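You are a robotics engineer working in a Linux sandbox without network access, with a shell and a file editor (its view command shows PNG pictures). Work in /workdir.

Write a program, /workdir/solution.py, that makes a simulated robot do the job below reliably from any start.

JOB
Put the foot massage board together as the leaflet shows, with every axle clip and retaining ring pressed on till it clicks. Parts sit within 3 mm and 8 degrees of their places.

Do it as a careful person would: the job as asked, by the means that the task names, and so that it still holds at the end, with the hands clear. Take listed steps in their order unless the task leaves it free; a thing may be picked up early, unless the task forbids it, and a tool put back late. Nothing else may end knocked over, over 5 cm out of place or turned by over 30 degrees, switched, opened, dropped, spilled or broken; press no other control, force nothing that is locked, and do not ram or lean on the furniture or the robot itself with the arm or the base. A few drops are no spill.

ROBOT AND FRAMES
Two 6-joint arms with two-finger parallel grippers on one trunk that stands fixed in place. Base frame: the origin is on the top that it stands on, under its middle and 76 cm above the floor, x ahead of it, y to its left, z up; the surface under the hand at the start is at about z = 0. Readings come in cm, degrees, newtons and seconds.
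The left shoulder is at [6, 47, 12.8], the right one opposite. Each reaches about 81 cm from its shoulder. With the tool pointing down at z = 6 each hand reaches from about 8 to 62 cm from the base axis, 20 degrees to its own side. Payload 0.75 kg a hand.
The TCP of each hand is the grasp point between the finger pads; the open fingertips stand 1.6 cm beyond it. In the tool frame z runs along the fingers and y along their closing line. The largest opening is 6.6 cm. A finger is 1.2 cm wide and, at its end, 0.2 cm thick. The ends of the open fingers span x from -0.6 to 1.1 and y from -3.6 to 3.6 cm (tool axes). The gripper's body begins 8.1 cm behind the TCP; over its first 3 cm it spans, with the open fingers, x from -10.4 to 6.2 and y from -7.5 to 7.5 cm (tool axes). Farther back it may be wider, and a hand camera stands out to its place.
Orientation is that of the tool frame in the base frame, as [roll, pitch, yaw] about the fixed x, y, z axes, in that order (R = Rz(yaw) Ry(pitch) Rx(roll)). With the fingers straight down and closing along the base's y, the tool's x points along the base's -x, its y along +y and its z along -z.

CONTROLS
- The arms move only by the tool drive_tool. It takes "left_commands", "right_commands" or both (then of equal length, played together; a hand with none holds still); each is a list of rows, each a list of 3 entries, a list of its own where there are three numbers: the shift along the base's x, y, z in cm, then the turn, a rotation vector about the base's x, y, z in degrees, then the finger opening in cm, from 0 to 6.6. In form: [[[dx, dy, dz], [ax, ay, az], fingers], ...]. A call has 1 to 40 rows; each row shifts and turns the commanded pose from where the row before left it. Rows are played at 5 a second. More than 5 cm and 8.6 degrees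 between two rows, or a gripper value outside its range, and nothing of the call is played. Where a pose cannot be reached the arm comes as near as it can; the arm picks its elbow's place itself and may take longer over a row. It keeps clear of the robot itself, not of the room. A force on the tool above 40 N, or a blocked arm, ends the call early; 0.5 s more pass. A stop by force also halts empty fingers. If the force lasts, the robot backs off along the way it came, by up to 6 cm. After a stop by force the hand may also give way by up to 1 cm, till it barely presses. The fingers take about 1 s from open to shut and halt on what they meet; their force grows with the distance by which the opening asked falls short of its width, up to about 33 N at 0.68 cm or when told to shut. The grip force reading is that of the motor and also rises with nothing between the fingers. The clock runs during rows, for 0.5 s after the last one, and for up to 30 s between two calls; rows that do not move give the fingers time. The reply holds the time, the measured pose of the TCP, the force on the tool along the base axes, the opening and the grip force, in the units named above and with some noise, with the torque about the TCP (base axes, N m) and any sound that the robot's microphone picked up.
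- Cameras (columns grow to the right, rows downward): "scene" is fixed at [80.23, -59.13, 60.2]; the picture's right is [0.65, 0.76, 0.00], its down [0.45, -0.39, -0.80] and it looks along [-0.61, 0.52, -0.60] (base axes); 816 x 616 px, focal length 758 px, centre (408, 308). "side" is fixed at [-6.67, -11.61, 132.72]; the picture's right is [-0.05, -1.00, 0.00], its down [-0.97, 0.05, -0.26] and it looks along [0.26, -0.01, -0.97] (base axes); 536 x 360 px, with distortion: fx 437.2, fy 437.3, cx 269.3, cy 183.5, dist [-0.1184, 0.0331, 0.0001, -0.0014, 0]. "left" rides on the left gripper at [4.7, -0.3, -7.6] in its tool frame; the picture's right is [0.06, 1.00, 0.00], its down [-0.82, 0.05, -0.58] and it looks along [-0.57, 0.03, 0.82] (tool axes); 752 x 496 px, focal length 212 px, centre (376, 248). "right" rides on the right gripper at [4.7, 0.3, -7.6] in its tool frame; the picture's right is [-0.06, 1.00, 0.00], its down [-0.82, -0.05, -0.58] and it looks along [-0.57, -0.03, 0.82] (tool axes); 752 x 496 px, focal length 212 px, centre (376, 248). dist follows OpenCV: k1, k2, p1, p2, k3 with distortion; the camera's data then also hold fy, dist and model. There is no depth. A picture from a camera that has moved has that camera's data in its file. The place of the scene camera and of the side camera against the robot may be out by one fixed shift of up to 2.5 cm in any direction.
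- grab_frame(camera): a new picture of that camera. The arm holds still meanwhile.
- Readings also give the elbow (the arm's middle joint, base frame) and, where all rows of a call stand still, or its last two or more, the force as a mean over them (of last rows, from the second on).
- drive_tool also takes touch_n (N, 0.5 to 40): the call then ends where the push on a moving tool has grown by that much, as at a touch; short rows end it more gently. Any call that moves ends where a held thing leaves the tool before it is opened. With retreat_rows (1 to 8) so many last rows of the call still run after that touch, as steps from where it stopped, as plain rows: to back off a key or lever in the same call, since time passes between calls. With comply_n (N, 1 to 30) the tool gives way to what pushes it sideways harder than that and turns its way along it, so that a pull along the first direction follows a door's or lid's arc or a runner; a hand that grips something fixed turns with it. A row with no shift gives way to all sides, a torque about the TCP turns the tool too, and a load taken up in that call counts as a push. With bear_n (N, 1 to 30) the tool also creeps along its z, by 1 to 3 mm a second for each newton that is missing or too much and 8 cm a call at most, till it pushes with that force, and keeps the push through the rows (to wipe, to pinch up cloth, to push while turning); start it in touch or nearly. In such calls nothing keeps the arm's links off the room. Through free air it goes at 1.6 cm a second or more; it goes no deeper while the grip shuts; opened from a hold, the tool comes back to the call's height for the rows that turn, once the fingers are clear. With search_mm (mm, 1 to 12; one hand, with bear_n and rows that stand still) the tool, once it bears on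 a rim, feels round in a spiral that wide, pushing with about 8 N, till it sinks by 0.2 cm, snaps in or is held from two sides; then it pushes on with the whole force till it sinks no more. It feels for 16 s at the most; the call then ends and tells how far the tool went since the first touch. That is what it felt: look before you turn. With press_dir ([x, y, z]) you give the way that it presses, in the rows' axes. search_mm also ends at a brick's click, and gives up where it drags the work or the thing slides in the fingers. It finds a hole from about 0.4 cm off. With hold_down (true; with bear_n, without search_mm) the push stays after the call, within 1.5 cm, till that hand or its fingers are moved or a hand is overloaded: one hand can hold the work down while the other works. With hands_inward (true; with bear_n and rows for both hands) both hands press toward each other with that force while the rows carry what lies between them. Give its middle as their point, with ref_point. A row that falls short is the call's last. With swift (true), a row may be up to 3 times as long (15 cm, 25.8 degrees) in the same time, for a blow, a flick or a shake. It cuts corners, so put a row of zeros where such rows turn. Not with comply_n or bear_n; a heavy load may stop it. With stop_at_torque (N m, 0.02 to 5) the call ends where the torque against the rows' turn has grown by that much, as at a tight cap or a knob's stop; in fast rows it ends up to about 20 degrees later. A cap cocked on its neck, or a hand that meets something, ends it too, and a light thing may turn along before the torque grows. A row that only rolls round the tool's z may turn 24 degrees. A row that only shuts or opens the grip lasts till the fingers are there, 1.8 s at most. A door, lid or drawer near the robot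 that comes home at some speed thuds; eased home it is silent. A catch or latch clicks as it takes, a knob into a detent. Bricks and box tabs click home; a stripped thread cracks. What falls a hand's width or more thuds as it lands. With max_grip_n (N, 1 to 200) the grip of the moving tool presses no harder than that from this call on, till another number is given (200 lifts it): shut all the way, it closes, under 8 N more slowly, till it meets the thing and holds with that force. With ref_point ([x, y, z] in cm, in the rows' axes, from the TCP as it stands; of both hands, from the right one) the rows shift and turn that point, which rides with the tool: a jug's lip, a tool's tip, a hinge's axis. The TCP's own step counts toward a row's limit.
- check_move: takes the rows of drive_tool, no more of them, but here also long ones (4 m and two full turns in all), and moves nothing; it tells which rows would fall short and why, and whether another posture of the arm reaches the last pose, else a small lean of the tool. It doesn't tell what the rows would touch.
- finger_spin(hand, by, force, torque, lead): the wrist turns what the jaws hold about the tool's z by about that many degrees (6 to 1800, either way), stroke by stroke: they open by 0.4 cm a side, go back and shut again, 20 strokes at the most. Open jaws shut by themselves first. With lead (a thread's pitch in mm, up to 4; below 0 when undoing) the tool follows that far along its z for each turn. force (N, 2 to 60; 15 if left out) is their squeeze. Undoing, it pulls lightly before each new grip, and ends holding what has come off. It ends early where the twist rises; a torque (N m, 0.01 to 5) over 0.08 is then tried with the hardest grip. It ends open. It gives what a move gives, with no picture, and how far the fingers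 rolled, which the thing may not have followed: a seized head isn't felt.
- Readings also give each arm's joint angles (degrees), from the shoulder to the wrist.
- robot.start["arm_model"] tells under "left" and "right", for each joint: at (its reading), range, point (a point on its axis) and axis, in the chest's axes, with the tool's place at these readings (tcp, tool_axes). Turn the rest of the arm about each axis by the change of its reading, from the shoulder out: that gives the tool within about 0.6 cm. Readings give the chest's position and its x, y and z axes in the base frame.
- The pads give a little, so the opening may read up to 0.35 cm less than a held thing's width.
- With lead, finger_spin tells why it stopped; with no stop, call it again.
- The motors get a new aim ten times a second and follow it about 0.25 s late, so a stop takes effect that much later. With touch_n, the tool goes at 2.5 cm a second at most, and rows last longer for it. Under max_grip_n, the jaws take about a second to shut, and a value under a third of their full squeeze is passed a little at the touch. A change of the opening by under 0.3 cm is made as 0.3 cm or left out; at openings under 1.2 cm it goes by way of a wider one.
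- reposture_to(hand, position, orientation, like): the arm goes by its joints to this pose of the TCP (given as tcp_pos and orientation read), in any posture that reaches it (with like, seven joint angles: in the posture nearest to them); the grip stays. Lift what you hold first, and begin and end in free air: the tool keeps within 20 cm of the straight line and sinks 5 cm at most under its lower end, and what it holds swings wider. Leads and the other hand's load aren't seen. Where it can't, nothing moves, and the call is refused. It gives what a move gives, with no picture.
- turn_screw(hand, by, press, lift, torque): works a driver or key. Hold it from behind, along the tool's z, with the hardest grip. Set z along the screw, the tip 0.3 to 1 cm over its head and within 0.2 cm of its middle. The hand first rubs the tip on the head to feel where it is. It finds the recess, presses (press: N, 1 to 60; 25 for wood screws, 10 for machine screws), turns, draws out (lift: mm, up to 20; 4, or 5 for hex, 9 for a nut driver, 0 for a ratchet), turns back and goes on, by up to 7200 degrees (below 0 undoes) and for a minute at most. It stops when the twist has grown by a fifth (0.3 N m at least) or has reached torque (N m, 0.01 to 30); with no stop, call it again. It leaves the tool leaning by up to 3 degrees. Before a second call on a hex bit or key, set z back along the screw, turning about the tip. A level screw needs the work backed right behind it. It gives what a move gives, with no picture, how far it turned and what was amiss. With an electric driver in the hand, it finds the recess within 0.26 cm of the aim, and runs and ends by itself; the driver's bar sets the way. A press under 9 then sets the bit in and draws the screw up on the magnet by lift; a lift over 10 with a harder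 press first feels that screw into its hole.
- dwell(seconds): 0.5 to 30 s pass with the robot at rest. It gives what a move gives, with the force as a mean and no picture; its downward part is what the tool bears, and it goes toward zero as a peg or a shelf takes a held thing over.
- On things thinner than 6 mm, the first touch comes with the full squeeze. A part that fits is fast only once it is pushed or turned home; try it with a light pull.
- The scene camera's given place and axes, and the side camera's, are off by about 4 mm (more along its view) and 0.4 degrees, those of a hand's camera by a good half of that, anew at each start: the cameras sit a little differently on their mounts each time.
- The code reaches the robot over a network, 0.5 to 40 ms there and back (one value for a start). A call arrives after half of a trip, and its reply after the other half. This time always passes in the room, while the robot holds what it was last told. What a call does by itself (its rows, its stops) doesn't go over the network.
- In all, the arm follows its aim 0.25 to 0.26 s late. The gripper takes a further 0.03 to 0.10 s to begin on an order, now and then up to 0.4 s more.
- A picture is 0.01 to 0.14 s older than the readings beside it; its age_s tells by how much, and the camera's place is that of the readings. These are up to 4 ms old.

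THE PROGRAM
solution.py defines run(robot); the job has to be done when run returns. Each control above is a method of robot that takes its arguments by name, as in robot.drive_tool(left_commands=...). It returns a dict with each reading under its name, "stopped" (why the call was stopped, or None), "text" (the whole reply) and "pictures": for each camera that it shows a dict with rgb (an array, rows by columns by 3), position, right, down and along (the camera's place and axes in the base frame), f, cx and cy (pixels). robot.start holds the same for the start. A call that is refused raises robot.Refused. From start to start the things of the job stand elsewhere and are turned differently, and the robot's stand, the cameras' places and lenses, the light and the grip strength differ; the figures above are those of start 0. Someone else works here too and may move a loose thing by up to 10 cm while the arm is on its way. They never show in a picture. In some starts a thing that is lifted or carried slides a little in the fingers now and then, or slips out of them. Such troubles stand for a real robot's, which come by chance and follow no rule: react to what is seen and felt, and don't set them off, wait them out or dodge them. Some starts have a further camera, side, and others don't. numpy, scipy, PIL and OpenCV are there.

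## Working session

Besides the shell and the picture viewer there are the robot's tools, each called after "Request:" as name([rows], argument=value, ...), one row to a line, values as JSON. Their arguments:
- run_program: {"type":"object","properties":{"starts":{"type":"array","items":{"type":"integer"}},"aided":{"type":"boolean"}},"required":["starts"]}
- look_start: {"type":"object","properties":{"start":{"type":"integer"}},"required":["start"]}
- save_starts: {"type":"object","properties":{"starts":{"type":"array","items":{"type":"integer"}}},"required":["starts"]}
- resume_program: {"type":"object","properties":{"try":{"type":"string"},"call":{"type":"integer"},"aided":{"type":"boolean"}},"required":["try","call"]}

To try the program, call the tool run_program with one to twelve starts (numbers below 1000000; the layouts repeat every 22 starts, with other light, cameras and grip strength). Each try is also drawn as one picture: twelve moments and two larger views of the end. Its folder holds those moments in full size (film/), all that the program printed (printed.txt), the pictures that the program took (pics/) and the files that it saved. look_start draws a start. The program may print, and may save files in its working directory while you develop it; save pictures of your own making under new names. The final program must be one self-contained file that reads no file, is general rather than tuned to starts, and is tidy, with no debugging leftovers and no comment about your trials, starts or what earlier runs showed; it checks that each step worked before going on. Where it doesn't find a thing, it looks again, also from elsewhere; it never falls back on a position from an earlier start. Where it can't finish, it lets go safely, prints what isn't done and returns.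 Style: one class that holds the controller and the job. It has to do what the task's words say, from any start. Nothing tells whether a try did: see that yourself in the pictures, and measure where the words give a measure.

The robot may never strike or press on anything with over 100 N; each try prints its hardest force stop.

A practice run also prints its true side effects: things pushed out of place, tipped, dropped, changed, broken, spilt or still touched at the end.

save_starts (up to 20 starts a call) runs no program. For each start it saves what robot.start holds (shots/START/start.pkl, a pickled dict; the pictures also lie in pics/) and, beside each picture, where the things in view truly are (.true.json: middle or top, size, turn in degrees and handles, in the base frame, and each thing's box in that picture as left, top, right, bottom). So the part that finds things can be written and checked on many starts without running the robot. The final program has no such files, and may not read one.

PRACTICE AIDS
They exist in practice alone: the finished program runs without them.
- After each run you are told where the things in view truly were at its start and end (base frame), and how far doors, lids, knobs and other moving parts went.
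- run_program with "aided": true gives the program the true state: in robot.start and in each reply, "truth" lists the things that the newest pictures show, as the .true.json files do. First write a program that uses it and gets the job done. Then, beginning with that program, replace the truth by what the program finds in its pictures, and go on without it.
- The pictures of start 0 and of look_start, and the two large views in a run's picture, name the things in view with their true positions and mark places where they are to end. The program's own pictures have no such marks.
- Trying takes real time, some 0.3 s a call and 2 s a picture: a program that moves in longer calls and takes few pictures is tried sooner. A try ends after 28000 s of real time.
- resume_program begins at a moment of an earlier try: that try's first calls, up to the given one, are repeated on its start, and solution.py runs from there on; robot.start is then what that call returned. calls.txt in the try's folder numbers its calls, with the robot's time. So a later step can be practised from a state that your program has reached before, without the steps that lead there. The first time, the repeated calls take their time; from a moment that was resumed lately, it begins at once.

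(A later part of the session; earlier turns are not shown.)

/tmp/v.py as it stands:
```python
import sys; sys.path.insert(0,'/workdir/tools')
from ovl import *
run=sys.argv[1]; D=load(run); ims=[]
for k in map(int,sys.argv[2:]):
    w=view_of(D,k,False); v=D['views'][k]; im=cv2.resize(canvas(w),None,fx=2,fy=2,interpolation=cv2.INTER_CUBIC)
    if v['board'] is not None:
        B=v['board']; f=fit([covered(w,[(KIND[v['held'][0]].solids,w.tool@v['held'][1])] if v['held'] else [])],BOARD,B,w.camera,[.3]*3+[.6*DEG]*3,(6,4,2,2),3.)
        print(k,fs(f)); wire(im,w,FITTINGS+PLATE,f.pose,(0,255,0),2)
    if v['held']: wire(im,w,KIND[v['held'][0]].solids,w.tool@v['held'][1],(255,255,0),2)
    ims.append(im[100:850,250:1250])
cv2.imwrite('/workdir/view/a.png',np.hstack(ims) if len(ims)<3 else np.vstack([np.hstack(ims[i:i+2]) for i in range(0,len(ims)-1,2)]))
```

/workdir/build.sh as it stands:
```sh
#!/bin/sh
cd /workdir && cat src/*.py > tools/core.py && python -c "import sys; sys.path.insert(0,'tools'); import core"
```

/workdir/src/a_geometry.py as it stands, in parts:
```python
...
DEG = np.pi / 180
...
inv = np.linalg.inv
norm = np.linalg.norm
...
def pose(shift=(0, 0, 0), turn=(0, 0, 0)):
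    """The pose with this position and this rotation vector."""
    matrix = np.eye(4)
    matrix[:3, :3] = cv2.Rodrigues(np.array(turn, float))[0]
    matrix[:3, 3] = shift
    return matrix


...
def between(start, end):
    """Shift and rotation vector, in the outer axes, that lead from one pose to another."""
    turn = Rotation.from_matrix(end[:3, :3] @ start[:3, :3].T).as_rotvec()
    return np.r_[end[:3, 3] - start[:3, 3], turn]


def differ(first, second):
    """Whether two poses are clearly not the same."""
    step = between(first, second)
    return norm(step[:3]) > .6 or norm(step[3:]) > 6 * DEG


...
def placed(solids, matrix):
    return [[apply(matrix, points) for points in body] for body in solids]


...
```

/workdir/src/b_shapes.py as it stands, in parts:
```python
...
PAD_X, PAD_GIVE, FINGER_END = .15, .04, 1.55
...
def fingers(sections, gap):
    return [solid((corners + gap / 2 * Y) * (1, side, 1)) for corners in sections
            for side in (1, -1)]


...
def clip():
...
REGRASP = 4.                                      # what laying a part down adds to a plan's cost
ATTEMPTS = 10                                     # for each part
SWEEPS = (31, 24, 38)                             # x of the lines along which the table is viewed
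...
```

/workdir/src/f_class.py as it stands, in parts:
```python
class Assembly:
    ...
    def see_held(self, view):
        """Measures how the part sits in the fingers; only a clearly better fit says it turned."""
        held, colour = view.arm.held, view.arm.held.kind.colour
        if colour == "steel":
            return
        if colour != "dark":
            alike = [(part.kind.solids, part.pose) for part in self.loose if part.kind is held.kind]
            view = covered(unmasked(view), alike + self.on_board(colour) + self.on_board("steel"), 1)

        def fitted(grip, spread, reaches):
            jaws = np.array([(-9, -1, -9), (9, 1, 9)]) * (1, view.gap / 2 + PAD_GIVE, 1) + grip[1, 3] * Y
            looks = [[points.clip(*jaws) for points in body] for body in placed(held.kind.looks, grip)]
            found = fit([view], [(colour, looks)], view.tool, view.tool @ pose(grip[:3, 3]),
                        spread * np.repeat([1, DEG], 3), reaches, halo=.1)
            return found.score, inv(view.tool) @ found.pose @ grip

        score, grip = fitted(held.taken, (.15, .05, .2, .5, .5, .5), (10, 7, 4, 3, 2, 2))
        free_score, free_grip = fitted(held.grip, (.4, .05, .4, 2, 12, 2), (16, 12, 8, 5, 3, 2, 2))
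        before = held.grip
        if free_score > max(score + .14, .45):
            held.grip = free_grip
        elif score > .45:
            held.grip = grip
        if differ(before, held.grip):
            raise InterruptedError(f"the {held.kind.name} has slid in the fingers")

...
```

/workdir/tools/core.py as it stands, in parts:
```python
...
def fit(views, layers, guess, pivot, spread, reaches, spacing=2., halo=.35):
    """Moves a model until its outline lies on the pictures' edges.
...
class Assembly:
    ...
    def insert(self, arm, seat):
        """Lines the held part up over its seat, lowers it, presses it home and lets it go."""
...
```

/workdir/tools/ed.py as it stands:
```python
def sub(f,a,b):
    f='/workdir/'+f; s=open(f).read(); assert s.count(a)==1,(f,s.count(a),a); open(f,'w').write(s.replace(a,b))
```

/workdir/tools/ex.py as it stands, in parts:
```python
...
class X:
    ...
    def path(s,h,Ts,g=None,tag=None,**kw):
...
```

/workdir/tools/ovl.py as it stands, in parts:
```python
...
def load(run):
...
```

View /workdir/view/a.png

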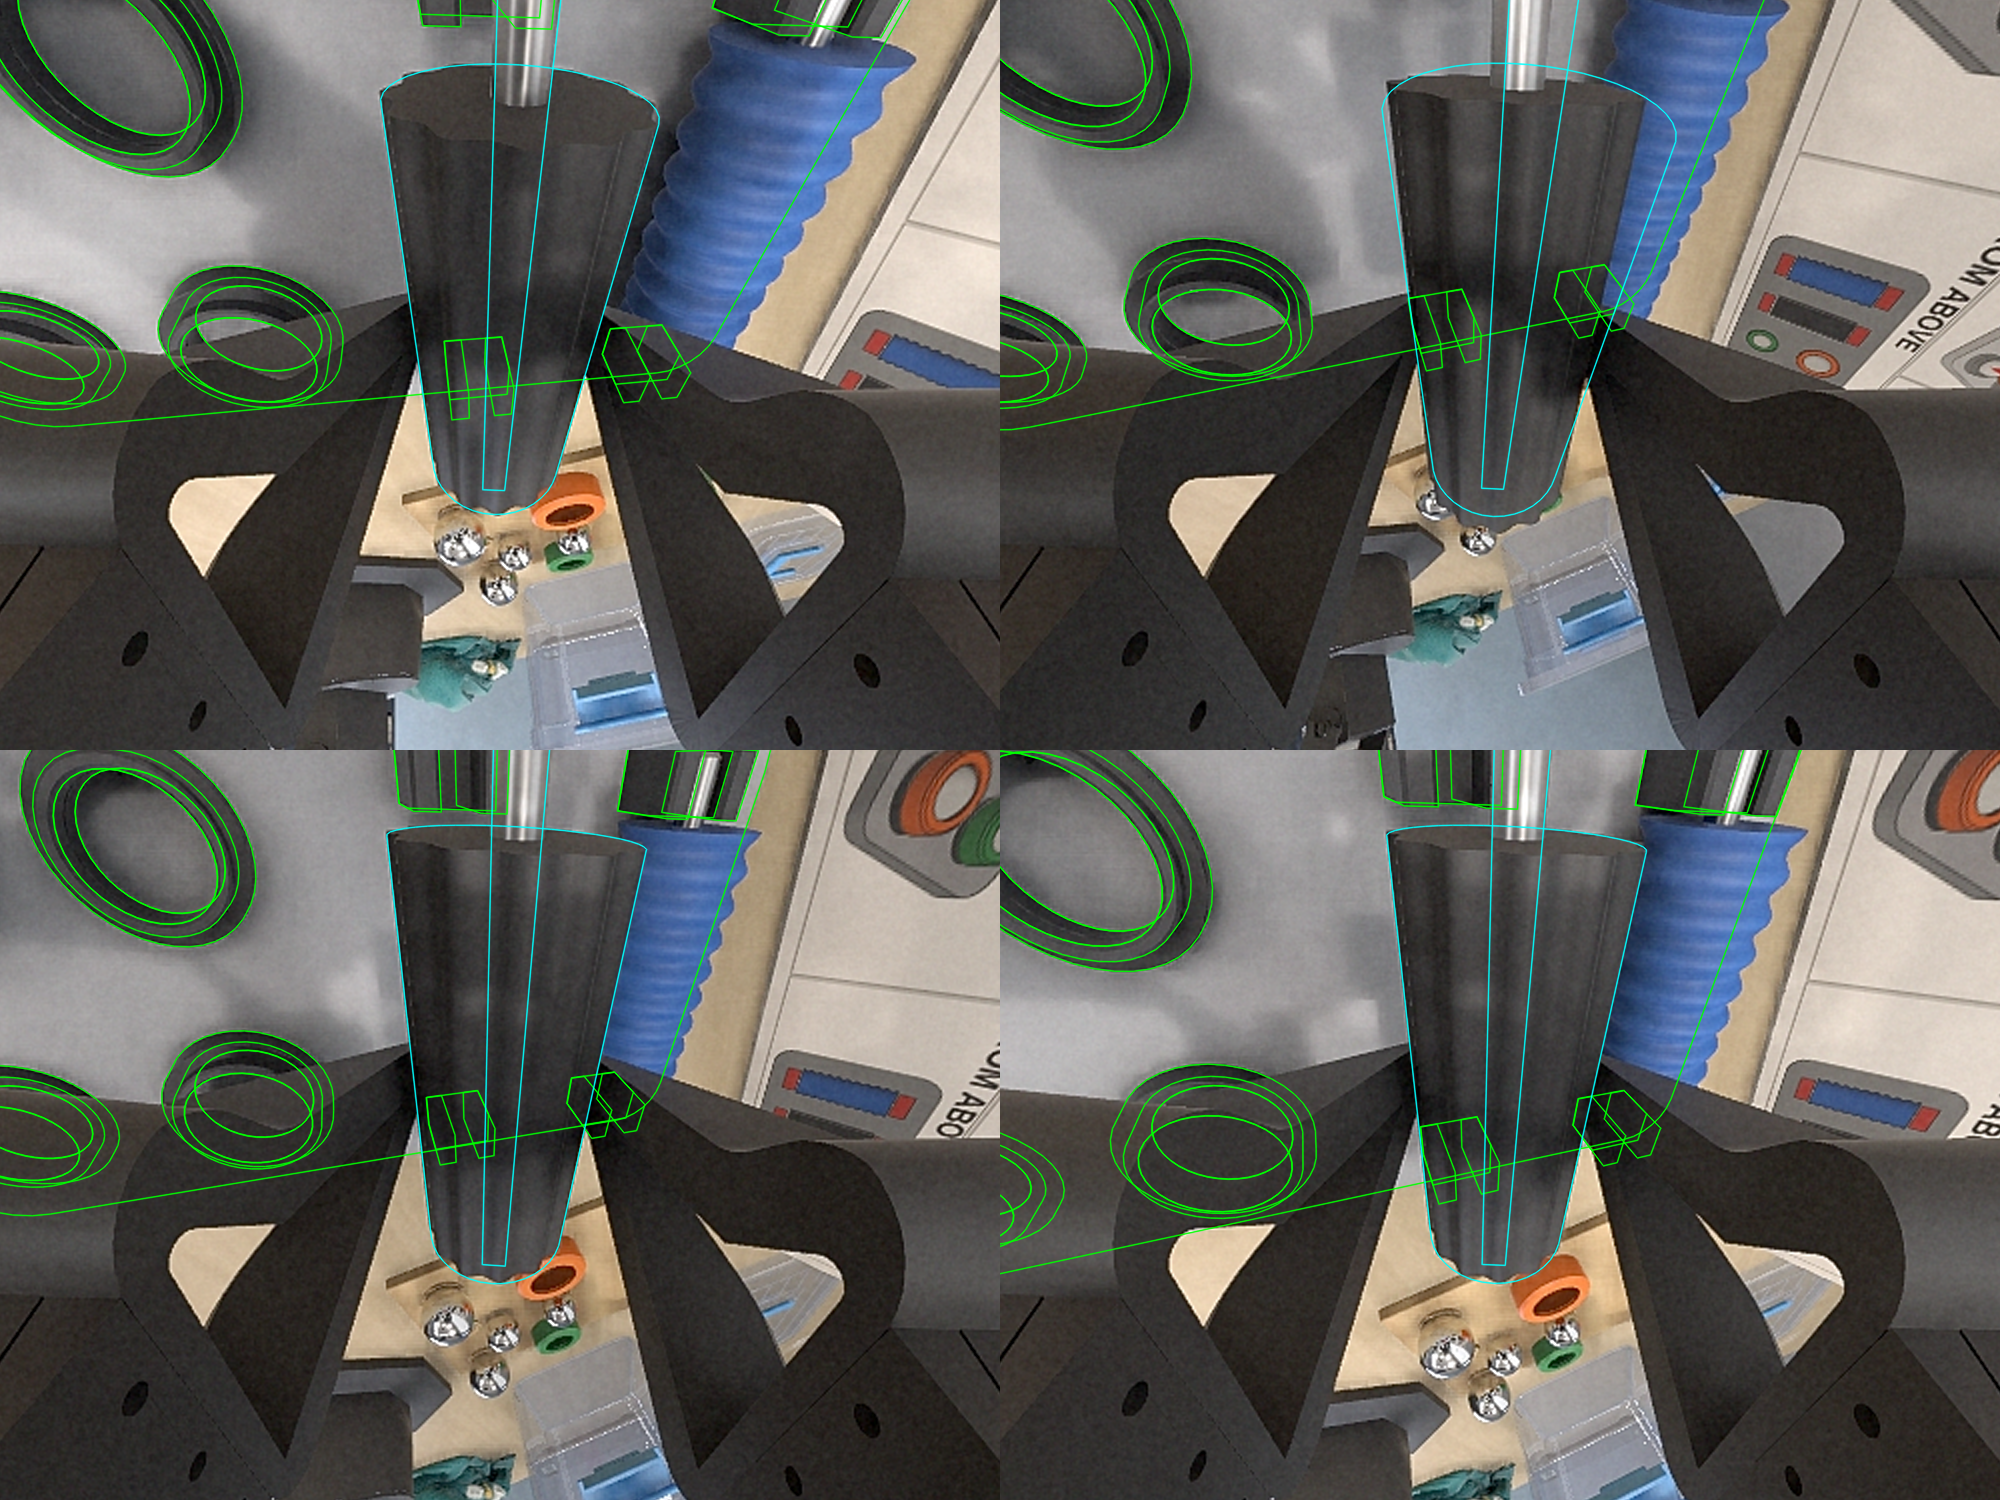

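```bash
cd /workdir && sed -n '/^stock/,/## axle clip 1/p' runs/028_start1007/log.txt | grep -v "^    0\." | cut -c1-200; python3 /tmp/v.py 028_start1007 34 35 36 37
```

```text
stock 14 missing 0 call 64 sightings 30 epochs 1
## ribbed roller 0 t=122
   ck 0_0 call 64
 pick left [35.93 12.78  2.75] cost 4.39 lean 0 w3.7 call 64
  v30 board True 0.97 n205  epochs 1 dmisfit 12.3 
  lower left -0.04 side [0.6 0.3 0.1 0.6 1.2 1. ] push [5 4 4 5 5 5]
  v31 held 0.66 n218 [ 0.03  0.03 -0.01] [0.   0.57 0.12] far 0.65 gap 3.63 
 lay [17.    7.    1.85] up [0. 0. 1.] call 78
  v32 held 0.67 n224 [ 0.03  0.03 -0.01] [0.06 0.63 0.07] far 0.71 gap 3.63 
  lower left 0.08 side [0.6 0.3 0.4 1. ] push [ 4  4  4 10]
 pick right [16.98  6.9   1.85] cost 0.30 lean 0 w3.7 call 88
  lower left 0.02 side [0.3 0.4 0.4 1.  0.4 0.6] push [5 4 5 4 5 5]
  v34 held 0.58 n174 [ 0.02 -0.03  0.05] [ 0.03 -0.6  -0.19] far 0.58 gap 3.63 
 insert right lean 1 call 102
  v35 held 0.52 n150 [-0.08 -0.02  0.44] [0.04 0.14 0.08] far 0.60 gap 3.63 TRUE [ 0.01 -0.19  5.8 ] yaw 0 tilt 91 ERR blue [ 0.   -0.01 -0.15]
  v36 held 0.63 n182 [-0.01 -0.03  0.34] [ 0.07  0.93 -0.12] far 0.58 gap 3.63 TRUE [-0.07 -0.01  3.4 ] yaw 0 tilt 91 ERR blue [-0.09  0.02 -0.09]
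  lower left 0.06 side [0.5 0.4 0.4 0.6 0.4 0.1 0.2] push [4 6 4 3 4 4 6]
  v37 seated True 0.73 n153 [-0.    0.    0.03] [-1.4  -0.1  -0.21] TRUE [ 0.06 -0.07  0.  ] yaw 0 tilt 90
## fluted roller 0 t=217
   ck 1_0 call 119
 pick left [35.96 20.78  2.76] cost 1.39 lean 16 w3.7 call 119
  lower left 0.00 side [1.  0.6 0.6 0.7 0.6 0.3] push [5 5 6 7 5 5]
  v39 held 0.75 n194 [-0.01  0.04 -0.03] [-0.02 -0.34 -0.1 ] far 0.75 gap 3.63 
 insert left lean 18 call 133
  v40 held 0.58 n152 [-0.02  0.05 -0.11] [0.07 0.56 0.2 ] far 0.57 gap 3.63 TRUE [-0.01 -0.06  4.6 ] yaw 0 tilt 90 ERR dark [ 0.04 -0.03  0.02]
  v41 held 0.60 n159 [-0.04  0.08 -0.25] [0.16 2.19 0.72] far 0.58 gap 3.63 TRUE [-0.05  0.03  3.2 ] yaw 1 tilt 91 ERR dark [ 0.03 -0.1   0.14]
  lower left 0.18 side [2.2 1.2 0.4 1.1 0.4 0.7 0.9 0.2 0.1 0.1 0.9 0.8] push [ 2  2  3  3  2  6  5 -3  7 10 13  2]
  v42 seated True 0.79 n204 [-0.03 -0.01 -0.04] [-1.35  0.01  0.28] TRUE [-0.01 -0.06  0.  ] yaw 0 tilt 90
## axle clip 0 t=264
   ck 2_0 call 154
 pick right [25.42 10.13  1.72] cost 2.32 lean 11 w3.1 call 154
 !! SETBACK the axle clip is not where it was call 158
stock 12 missing 0 call 198 sightings 56 epochs 1
 pick right [27.92 11.86  1.77] cost 3.66 lean 20 w3.1 call 198
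  lower left 0.04 side [0.6 0.8 1.1 0.6 0.1 0.8] push [1 3 5 5 4 5]
  v63 held 0.94 n91 [-0.04 -0.04  0.04] [ 0.25  0.55 -0.18] far 0.92 gap 2.96 
 insert right lean 21 call 211
  v64 held 0.88 n140 [ 0.01 -0.02 -0.08] [0.11 0.43 0.08] far 0.93 gap 2.96 TRUE [-0.05  0.7   5.63] yaw 1 tilt 1 ERR red [-0.07 -0.03  0.02]
  v65 held 0.85 n136 [ 0.02 -0.02 -0.08] [-0.19 -0.48  0.17] far 0.88 gap 2.96 TRUE [0.05 0.42 1.93] yaw 1 tilt 1 ERR red [-0.11  0.04  0.01]
  lower left 0.12 side [0.8 1.  0.4 0.7 0.4 0.2 0.2] push [ 5  5  5  7 10 12 14]
  bottom TRUE [-0.05 -0.15  0.13] yaw 1 tilt 0  ERR red [-0.15 -0.05  0.05]
   [call 227] heard: snap
  press [18 21  4] moved [-0.03 -0.04 -0.14] F [-1.8 -4.9 21.2]
## axle clip 1 t=386
34 0.89 n663 [-0.04  0.01 -0.04] [-0.05  0.13  0.14]
35 0.92 n848 [-0.02  0.01  0.03] [ 0.11 -0.01  0.12]
36 0.89 n723 [-0.01  0.03  0.01] [0.07 0.05 0.11]
37 0.85 n867 [0.02 0.02 0.01] [-0.01 -0.04  0.07]
```

View /workdir/view/a.png

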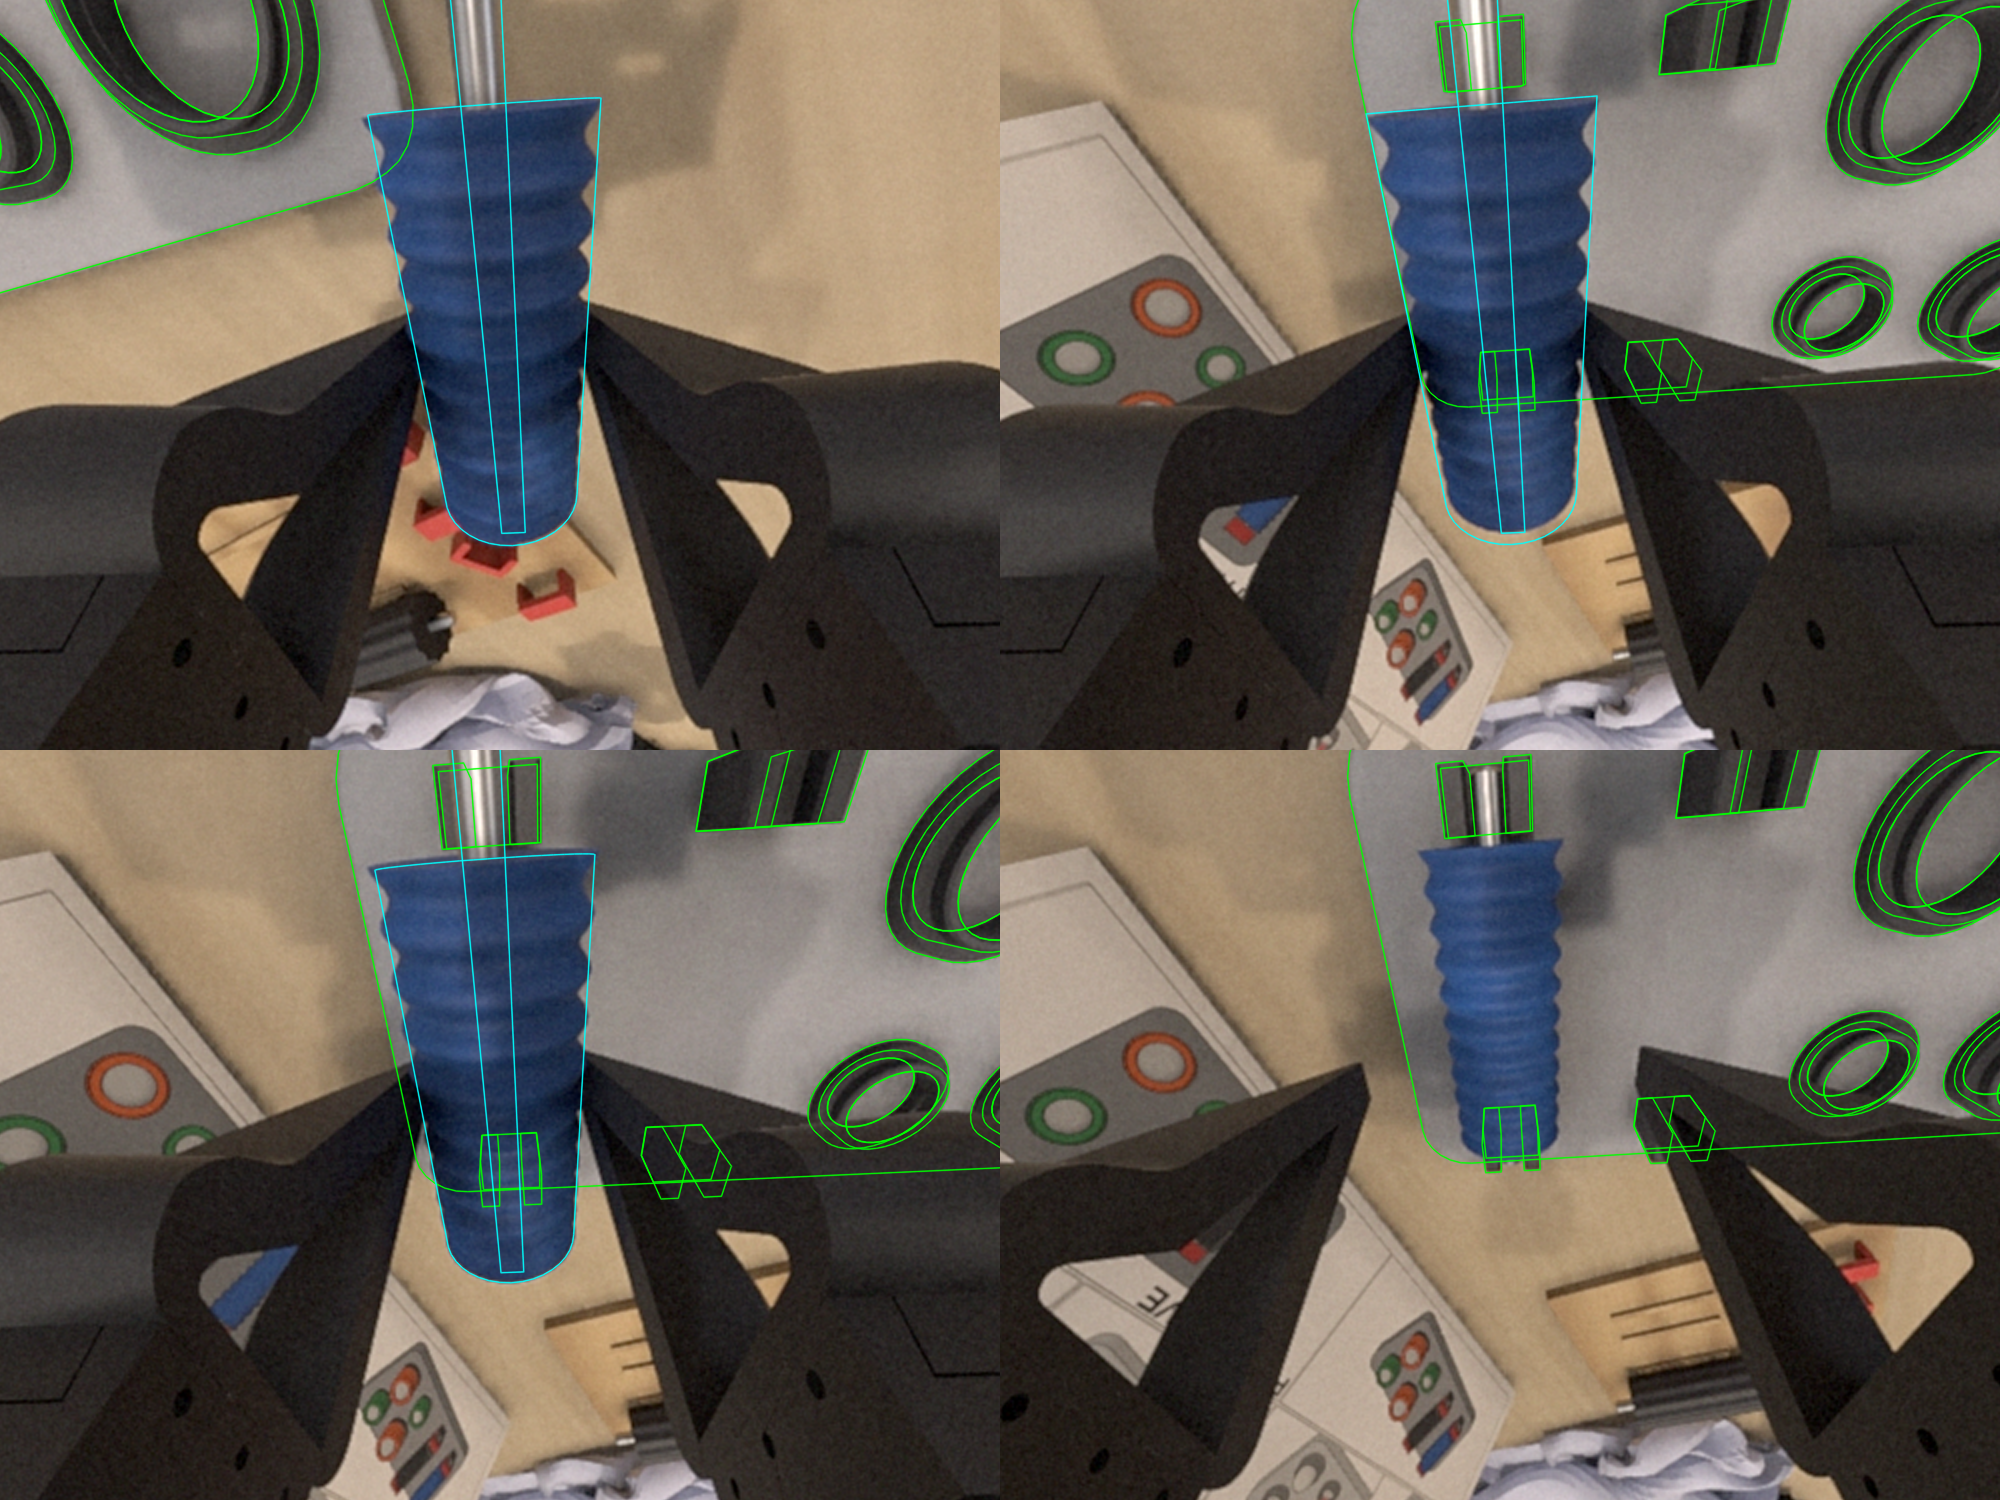

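```bash
cd /workdir && python3 - <<'E'
import sys; sys.path.insert(0,'tools')
from ed import sub
sub('src/a_geometry.py','''def differ(first, second):
    """Whether two poses are clearly not the same."""
    step = between(first, second)
    return norm(step[:3]) > .6 or norm(step[3:]) > 6 * DEG''','''def differ(first, second, shift=.6):
    """Whether two poses are clearly not the same."""
    step = between(first, second)
    return norm(step[:3]) > shift or norm(step[3:]) > 9 * DEG''')
sub('src/f_class.py','''        """Measures how the part sits in the fingers; only a clearly better fit says it turned."""''','''        """Measures how the part sits in the fingers.

        Shading can feign a small turn, so only a large one that fits clearly better is believed.
        """''')
sub('src/f_class.py','''        def fitted(grip, spread, reaches):
            jaws = np.array([(-9, -1, -9), (9, 1, 9)]) * (1, view.gap / 2 + PAD_GIVE, 1) + grip[1, 3] * Y
            looks = [[points.clip(*jaws) for points in body] for body in placed(held.kind.looks, grip)]
            found = fit([view], [(colour, looks)], view.tool, view.tool @ pose(grip[:3, 3]),
                        spread * np.repeat([1, DEG], 3), reaches, halo=.1)
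            return found.score, inv(view.tool) @ found.pose @ grip

        score, grip = fitted(held.taken, (.15, .05, .2, .5, .5, .5), (10, 7, 4, 3, 2, 2))
        free_score, free_grip = fitted(held.grip, (.4, .05, .4, 2, 12, 2), (16, 12, 8, 5, 3, 2, 2))
        before = held.grip
        if free_score > max(score + .14, .45):
            held.grip = free_grip
''','''        def fitted(grip, spread, reaches):
            jaws = np.array([(-9, -1, -9), (9, 1, 9)]) * (1, view.gap / 2 + PAD_GIVE, 1) + grip[1, 3] * Y
            looks = [[points.clip(*jaws) for points in body] for body in placed(held.kind.looks, grip)]
            found = fit([view], [(colour, looks)], view.tool, view.tool @ pose(grip[:3, 3]),
                        spread * np.repeat([1, DEG], 3), reaches, halo=.1)
            return found.score, inv(view.tool) @ found.pose @ grip

        score, grip = fitted(held.taken, (.15, .05, .2, .5, .5, .5), (10, 7, 4, 3, 2, 2))
        free_score, free_grip = fitted(held.grip, (.4, .05, .4, .5, 12, .5), (16, 12, 8, 5, 3, 2, 2))
        before = held.grip
        if free_score > max(score + .14, .45) and (score < .45 or differ(grip, free_grip, .25)):
            held.taken = held.grip = free_grip
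''')
sub('src/b_shapes.py','ATTEMPTS = 10 ','ATTEMPTS = 12 ')
E
./build.sh; ls runs/027_start1007/pics/*.png | xargs -n1 basename | tail -12 | tr '\n' ' '; tail -75 runs/027_start1007/calls.txt | tr '\n' ';' | sed 's/ s drive_tool/d/g; s/ s grab_frame/G/g'; echo; for r in 028_start1007 028_start1006 028_start1001; do sed -n '/## small retaining ring 0/,$p' runs/$r/log.txt | grep -v ck | cut -c1-170; done
```

```text
518_right.png 528_right.png 530_right.png 532_right.png 546_right.png 557_right.png 559_right.png 561_right.png 575_right.png 586_right.png 588_right.png 591_right.png 486 716.5d;487 716.5G;488 717.5d;489 718.4d;490 719.4d;491 720.3d;492 721.2d;493 722.1d;494 723.0d;495 723.9d;496 725.6d;497 727.8d;498 729.1d;499 730.3d;500 734.9d;501 734.9G;502 736.5d;503 737.4d;504 738.3d;505 739.2d;506 740.2d;507 741.1d;508 742.0d;509 744.3d;510 746.4d;511 746.4G;512 750.7d;513 750.7G;514 752.1d;515 752.1G;516 753.1d;517 754.0d;518 754.9d;519 755.9d;520 756.8d;521 757.7d;522 758.6d;523 759.5d;524 761.2d;525 763.3d;526 764.9d;527 766.0d;528 770.6d;529 770.6G;530 772.2d;531 773.1d;532 774.0d;533 775.0d;534 775.9d;535 776.8d;536 777.7d;537 779.8d;538 781.7d;539 781.7G;540 786.4d;541 786.4G;542 787.8d;543 788.7d;544 788.7G;545 789.7d;546 790.6d;547 791.5d;548 792.5d;549 793.6d;550 794.5d;551 795.4d;552 796.3d;553 797.2d;554 798.1d;555 799.0d;556 800.0d;557 801.3d;558 803.2d;559 804.9d;560 810.1d;
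## small retaining ring 0 t=768
  lower left -0.01 side [0.8 0.5 1.2 0.5 0.4 0.1] push [5 6 6 5 5 8]
  v114 held 0.87 n206 [ 0.09 -0.02 -0.24] [-0.34  0.27  0.05] far 0.88 gap 4.14 
 insert right lean 0 call 532
  v115 held 0.85 n170 [ 0.11 -0.01 -0.27] [-0.28  0.13  0.07] far 0.87 gap 4.14 TRUE [-0.15  0.06  3.63] yaw -42 tilt 1 ERR green [ 0.03 -0.1  -0.02]
  v116 held 0.79 n160 [ 0.12 -0.   -0.27] [-0.07 -0.13  0.04] far 0.77 gap 4.14 TRUE [-0.11 -0.03  1.43] yaw -43 tilt 1 ERR green [-0.04 -0.1  -0.03]
  lower left 0.18 side [0.2 0.1 0.3 0.6 0.6] push [ 6  6 10 13 15]
   [call 544] heard: snap
  press [20  9] moved [-0.01 -0.06 -0.11] F [ 3.2  7.4 20.1]
## small retaining ring 1 t=806
  lower left 0.07 side [0.8 0.4 0.4 0.3 0.5 0.3] push [6 6 7 6 6 6]
  v118 held 0.90 n219 [ 0.06 -0.02 -0.19] [0.32 0.42 0.01] far 0.91 gap 4.18 
 insert right lean 10 call 561
  v119 board True 1.00 n181  epochs 2 dmisfit 10.3 
  v119 held 0.73 n155 [ 0.04 -0.02 -0.14] [ 0.09  0.64 -0.  ] far 0.77 gap 4.11 TRUE [ 0.05 -0.29  3.73] yaw -7 tilt 1 ERR green [ 0.13  0.05 -0.06]
  v120 held 0.72 n146 [ 0.05 -0.01 -0.14] [0.17 0.37 0.09] far 0.78 gap 4.11 TRUE [-0.02 -0.1   1.53] yaw -7 tilt 0 ERR green [ 0.1   0.02 -0.08]
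  lower left 0.09 side [1.2 0.5 0.4 0.4] push [ 5  6 12 14]
   [call 575] heard: snap
  press [14 16 17 18 26 -1] moved [ 0.04 -0.07 -0.14] F [ 6.4  7.  26.1]
END calls 580 mounted 14 cpu 44
## small retaining ring 0 t=670
  lower left -0.04 side [1.2 0.6 0.6 0.3 0.7 0.3] push [5 5 5 6 5 4]
  v92 held 0.89 n218 [ 0.09 -0.06 -0.11] [-0.24 -0.64  0.05] far 0.89 gap 4.18 
 insert right lean 1 call 494
  v93 held 0.87 n164 [ 0.09 -0.06 -0.13] [-0.29 -0.44 -0.03] far 0.85 gap 4.18 TRUE [0.06 0.05 3.63] yaw 74 tilt 1 ERR green [ 0.08 -0.06 -0.06]
  v94 board True 0.76 n282  epochs 2 dmisfit 20.6 [30.18 -5.57 -4.16]
  v94 held 0.71 n149 [ 0.11 -0.05 -0.16] [-0.13 -0.35  0.02] far 0.72 gap 4.18 TRUE [ 0.18 -0.15  1.33] yaw 73 tilt 0 ERR green [ 0.04 -0.08  0.11]
  lower left 0.23 side [0.5 0.3 0.2] push [ 4  9 14]
   [call 506] heard: snap
  press [14 -3] moved [-0.04 -0.03 -0.08] F [-2.1 -1.  13.7]
## small retaining ring 1 t=705
  lower left -0.03 side [0.4 0.4 0.7 0.3 0.3 0.3] push [4 4 5 4 4 5]
  v96 held 0.91 n240 [ 0.06 -0.04 -0.01] [0.74 0.24 0.25] far 0.92 gap 4.16 
 insert right lean 20 call 523
  v97 held 0.93 n207 [ 0.05 -0.04 -0.  ] [0.47 0.38 0.21] far 0.96 gap 4.16 TRUE [ 0.17 -0.07  2.93] yaw -19 tilt 3 ERR green [-0.06 -0.    0.  ]
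  v98 held 0.96 n204 [ 0.06 -0.04 -0.  ] [0.43 0.24 0.2 ] far 0.98 gap 4.16 TRUE [-0.03 -0.08  1.53] yaw -18 tilt 2 ERR green [-0.09 -0.03 -0.01]
  lower left 0.15 side [0.5 0.2 0.3 0.3 0.3] push [ 3  6 12 13 14]
   [call 538] heard: snap
  press [10 13 17 21 24  0] moved [-0.05 -0.03 -0.14] F [ 8.5  8.1 23.9]
END calls 543 mounted 14 cpu 27
## small retaining ring 0 t=635
  lower left -0.02 side [1.1 0.1 0.3 0.5 0.4 0.5] push [4 4 5 5 6 4]
  v89 held 0.87 n207 [0.02 0.   0.03] [-0.01 -0.59  0.01] far 0.90 gap 4.16 
 insert right lean 1 call 453
  v90 held 0.81 n151 [0.03 0.   0.01] [-0.19  0.01 -0.04] far 0.81 gap 4.16 TRUE [-0.17 -0.26  3.53] yaw 38 tilt 0 ERR green [ 0.07 -0.09  0.04]
  v91 held 0.73 n148 [ 0.03 -0.    0.03] [-0.05 -0.06  0.01] far 0.77 gap 4.16 TRUE [ 0.03 -0.06  1.43] yaw 38 tilt 0 ERR green [ 0.06 -0.08 -0.05]
   [call 464] heard: snap
  lower left 0.04 side [1.1 0.5 0.2 0.3] push [10  6 11 15]
  press [2] moved [ 0.   -0.    0.01] F [0.1 1.  2.3]
## small retaining ring 1 t=671
  lower left -0.01 side [1.7 0.7 0.3 0.8 0.8 0.4] push [6 6 6 6 6 5]
  v93 held 0.82 n203 [ 0.01  0.   -0.  ] [-0.01 -0.24  0.01] far 0.83 gap 4.19 
 insert right lean 10 call 482
  v94 held 0.74 n160 [0.   0.01 0.01] [-0.06  0.35 -0.  ] far 0.74 gap 4.19 TRUE [ 0.06 -0.18  3.33] yaw -4 tilt 1 ERR green [0.06 0.02 0.02]
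  v95 held 0.68 n134 [-0.12 -0.06  0.21] [-0.25 -0.42  0.  ] far 0.66 gap 4.19 TRUE [0.17 0.02 1.43] yaw -4 tilt 1 ERR green [ 0.18  0.02 -0.23]
  lower left -0.02 side [0.7 0.4 0.4] push [5 5 6]
   [call 496] heard: snap
  press [14 15 14 19 18 -3] moved [ 0.02  0.01 -0.18] F [ 5.6  4.2 18. ]
END calls 501 mounted 14 cpu 29
```

View /workdir/runs/027_start1007/film.png

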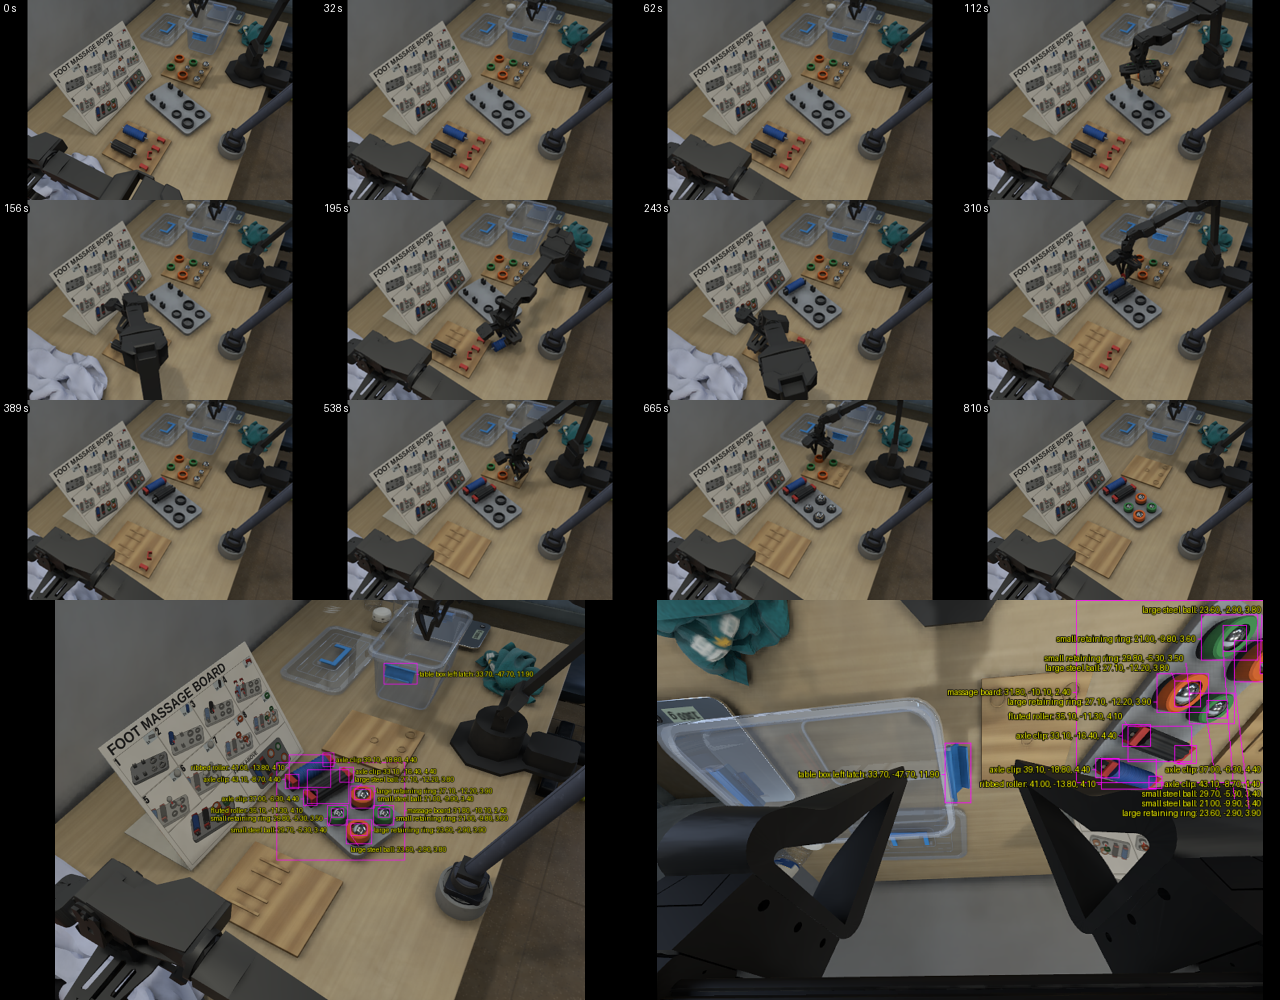

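```bash
cd /workdir && ls shots | head -3; f=$(ls shots/0/pics/*scene*.true.json 2>/dev/null || find shots -name "*scene*.true.json" | head -1); python3 -c "
import json,sys
T=json.load(open('$f'))
T=T if isinstance(T,list) else T
for t in (T if isinstance(T,list) else T.get('things',[T])): print(json.dumps(t)[:420])
" | grep -i "small ret\|board\|place\|large ret" | head -8; cat > /tmp/z.py <<'E'
import sys; sys.path.insert(0,'/workdir/tools')
import pickle,glob,collections
C=collections.Counter()
for f in glob.glob('/workdir/runs/02[4-8]*/dev.pkl'):
    D=pickle.load(open(f,'rb'))
    for v in D['views'][-1:]:
        for t in v['truth'] or []:
            if 'ring' in t['name'] and t['centre'][2]<4.3 and t['centre'][2]>3: C[t['name'],t['centre'][2],t['tilt']]+=1
for k in sorted(C): print(k,C[k])
E
python3 /tmp/z.py
```

```text
0
1
10
{"name": "massage board", "centre": [33.9, -12.8, 2.4], "size": [28.0, 15.6, 4.7], "yaw": -87.0, "tilt": 0, "foot_top_z": [0.0, 4.7], "box": [310, 298, 569, 491]}
{"name": "large retaining ring", "centre": [33.5, -33.4, 1.8], "size": [5.0, 5.1, 1.9], "yaw": -90.0, "tilt": 0, "foot_top_z": [0.9, 2.8], "box": [262, 447, 315, 498]}
{"name": "large retaining ring", "centre": [42.8, -41.3, 1.8], "size": [5.0, 5.1, 1.9], "yaw": 175.0, "tilt": 0, "foot_top_z": [0.9, 2.8], "box": [241, 551, 303, 615]}
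{"name": "small retaining ring", "centre": [43.2, -33.2, 1.7], "size": [4.2, 4.3, 1.7], "yaw": 162.0, "tilt": 0, "foot_top_z": [0.9, 2.6], "box": [326, 509, 374, 559]}
{"name": "small retaining ring", "centre": [32.7, -45.0, 1.7], "size": [4.2, 4.3, 1.7], "yaw": -90.0, "tilt": 0, "foot_top_z": [0.9, 2.6], "box": [151, 508, 203, 557]}
('large retaining ring', 3.9, 0) 60
('small retaining ring', 3.4, 0) 2
('small retaining ring', 3.5, 0) 28
('small retaining ring', 3.6, 0) 2
```

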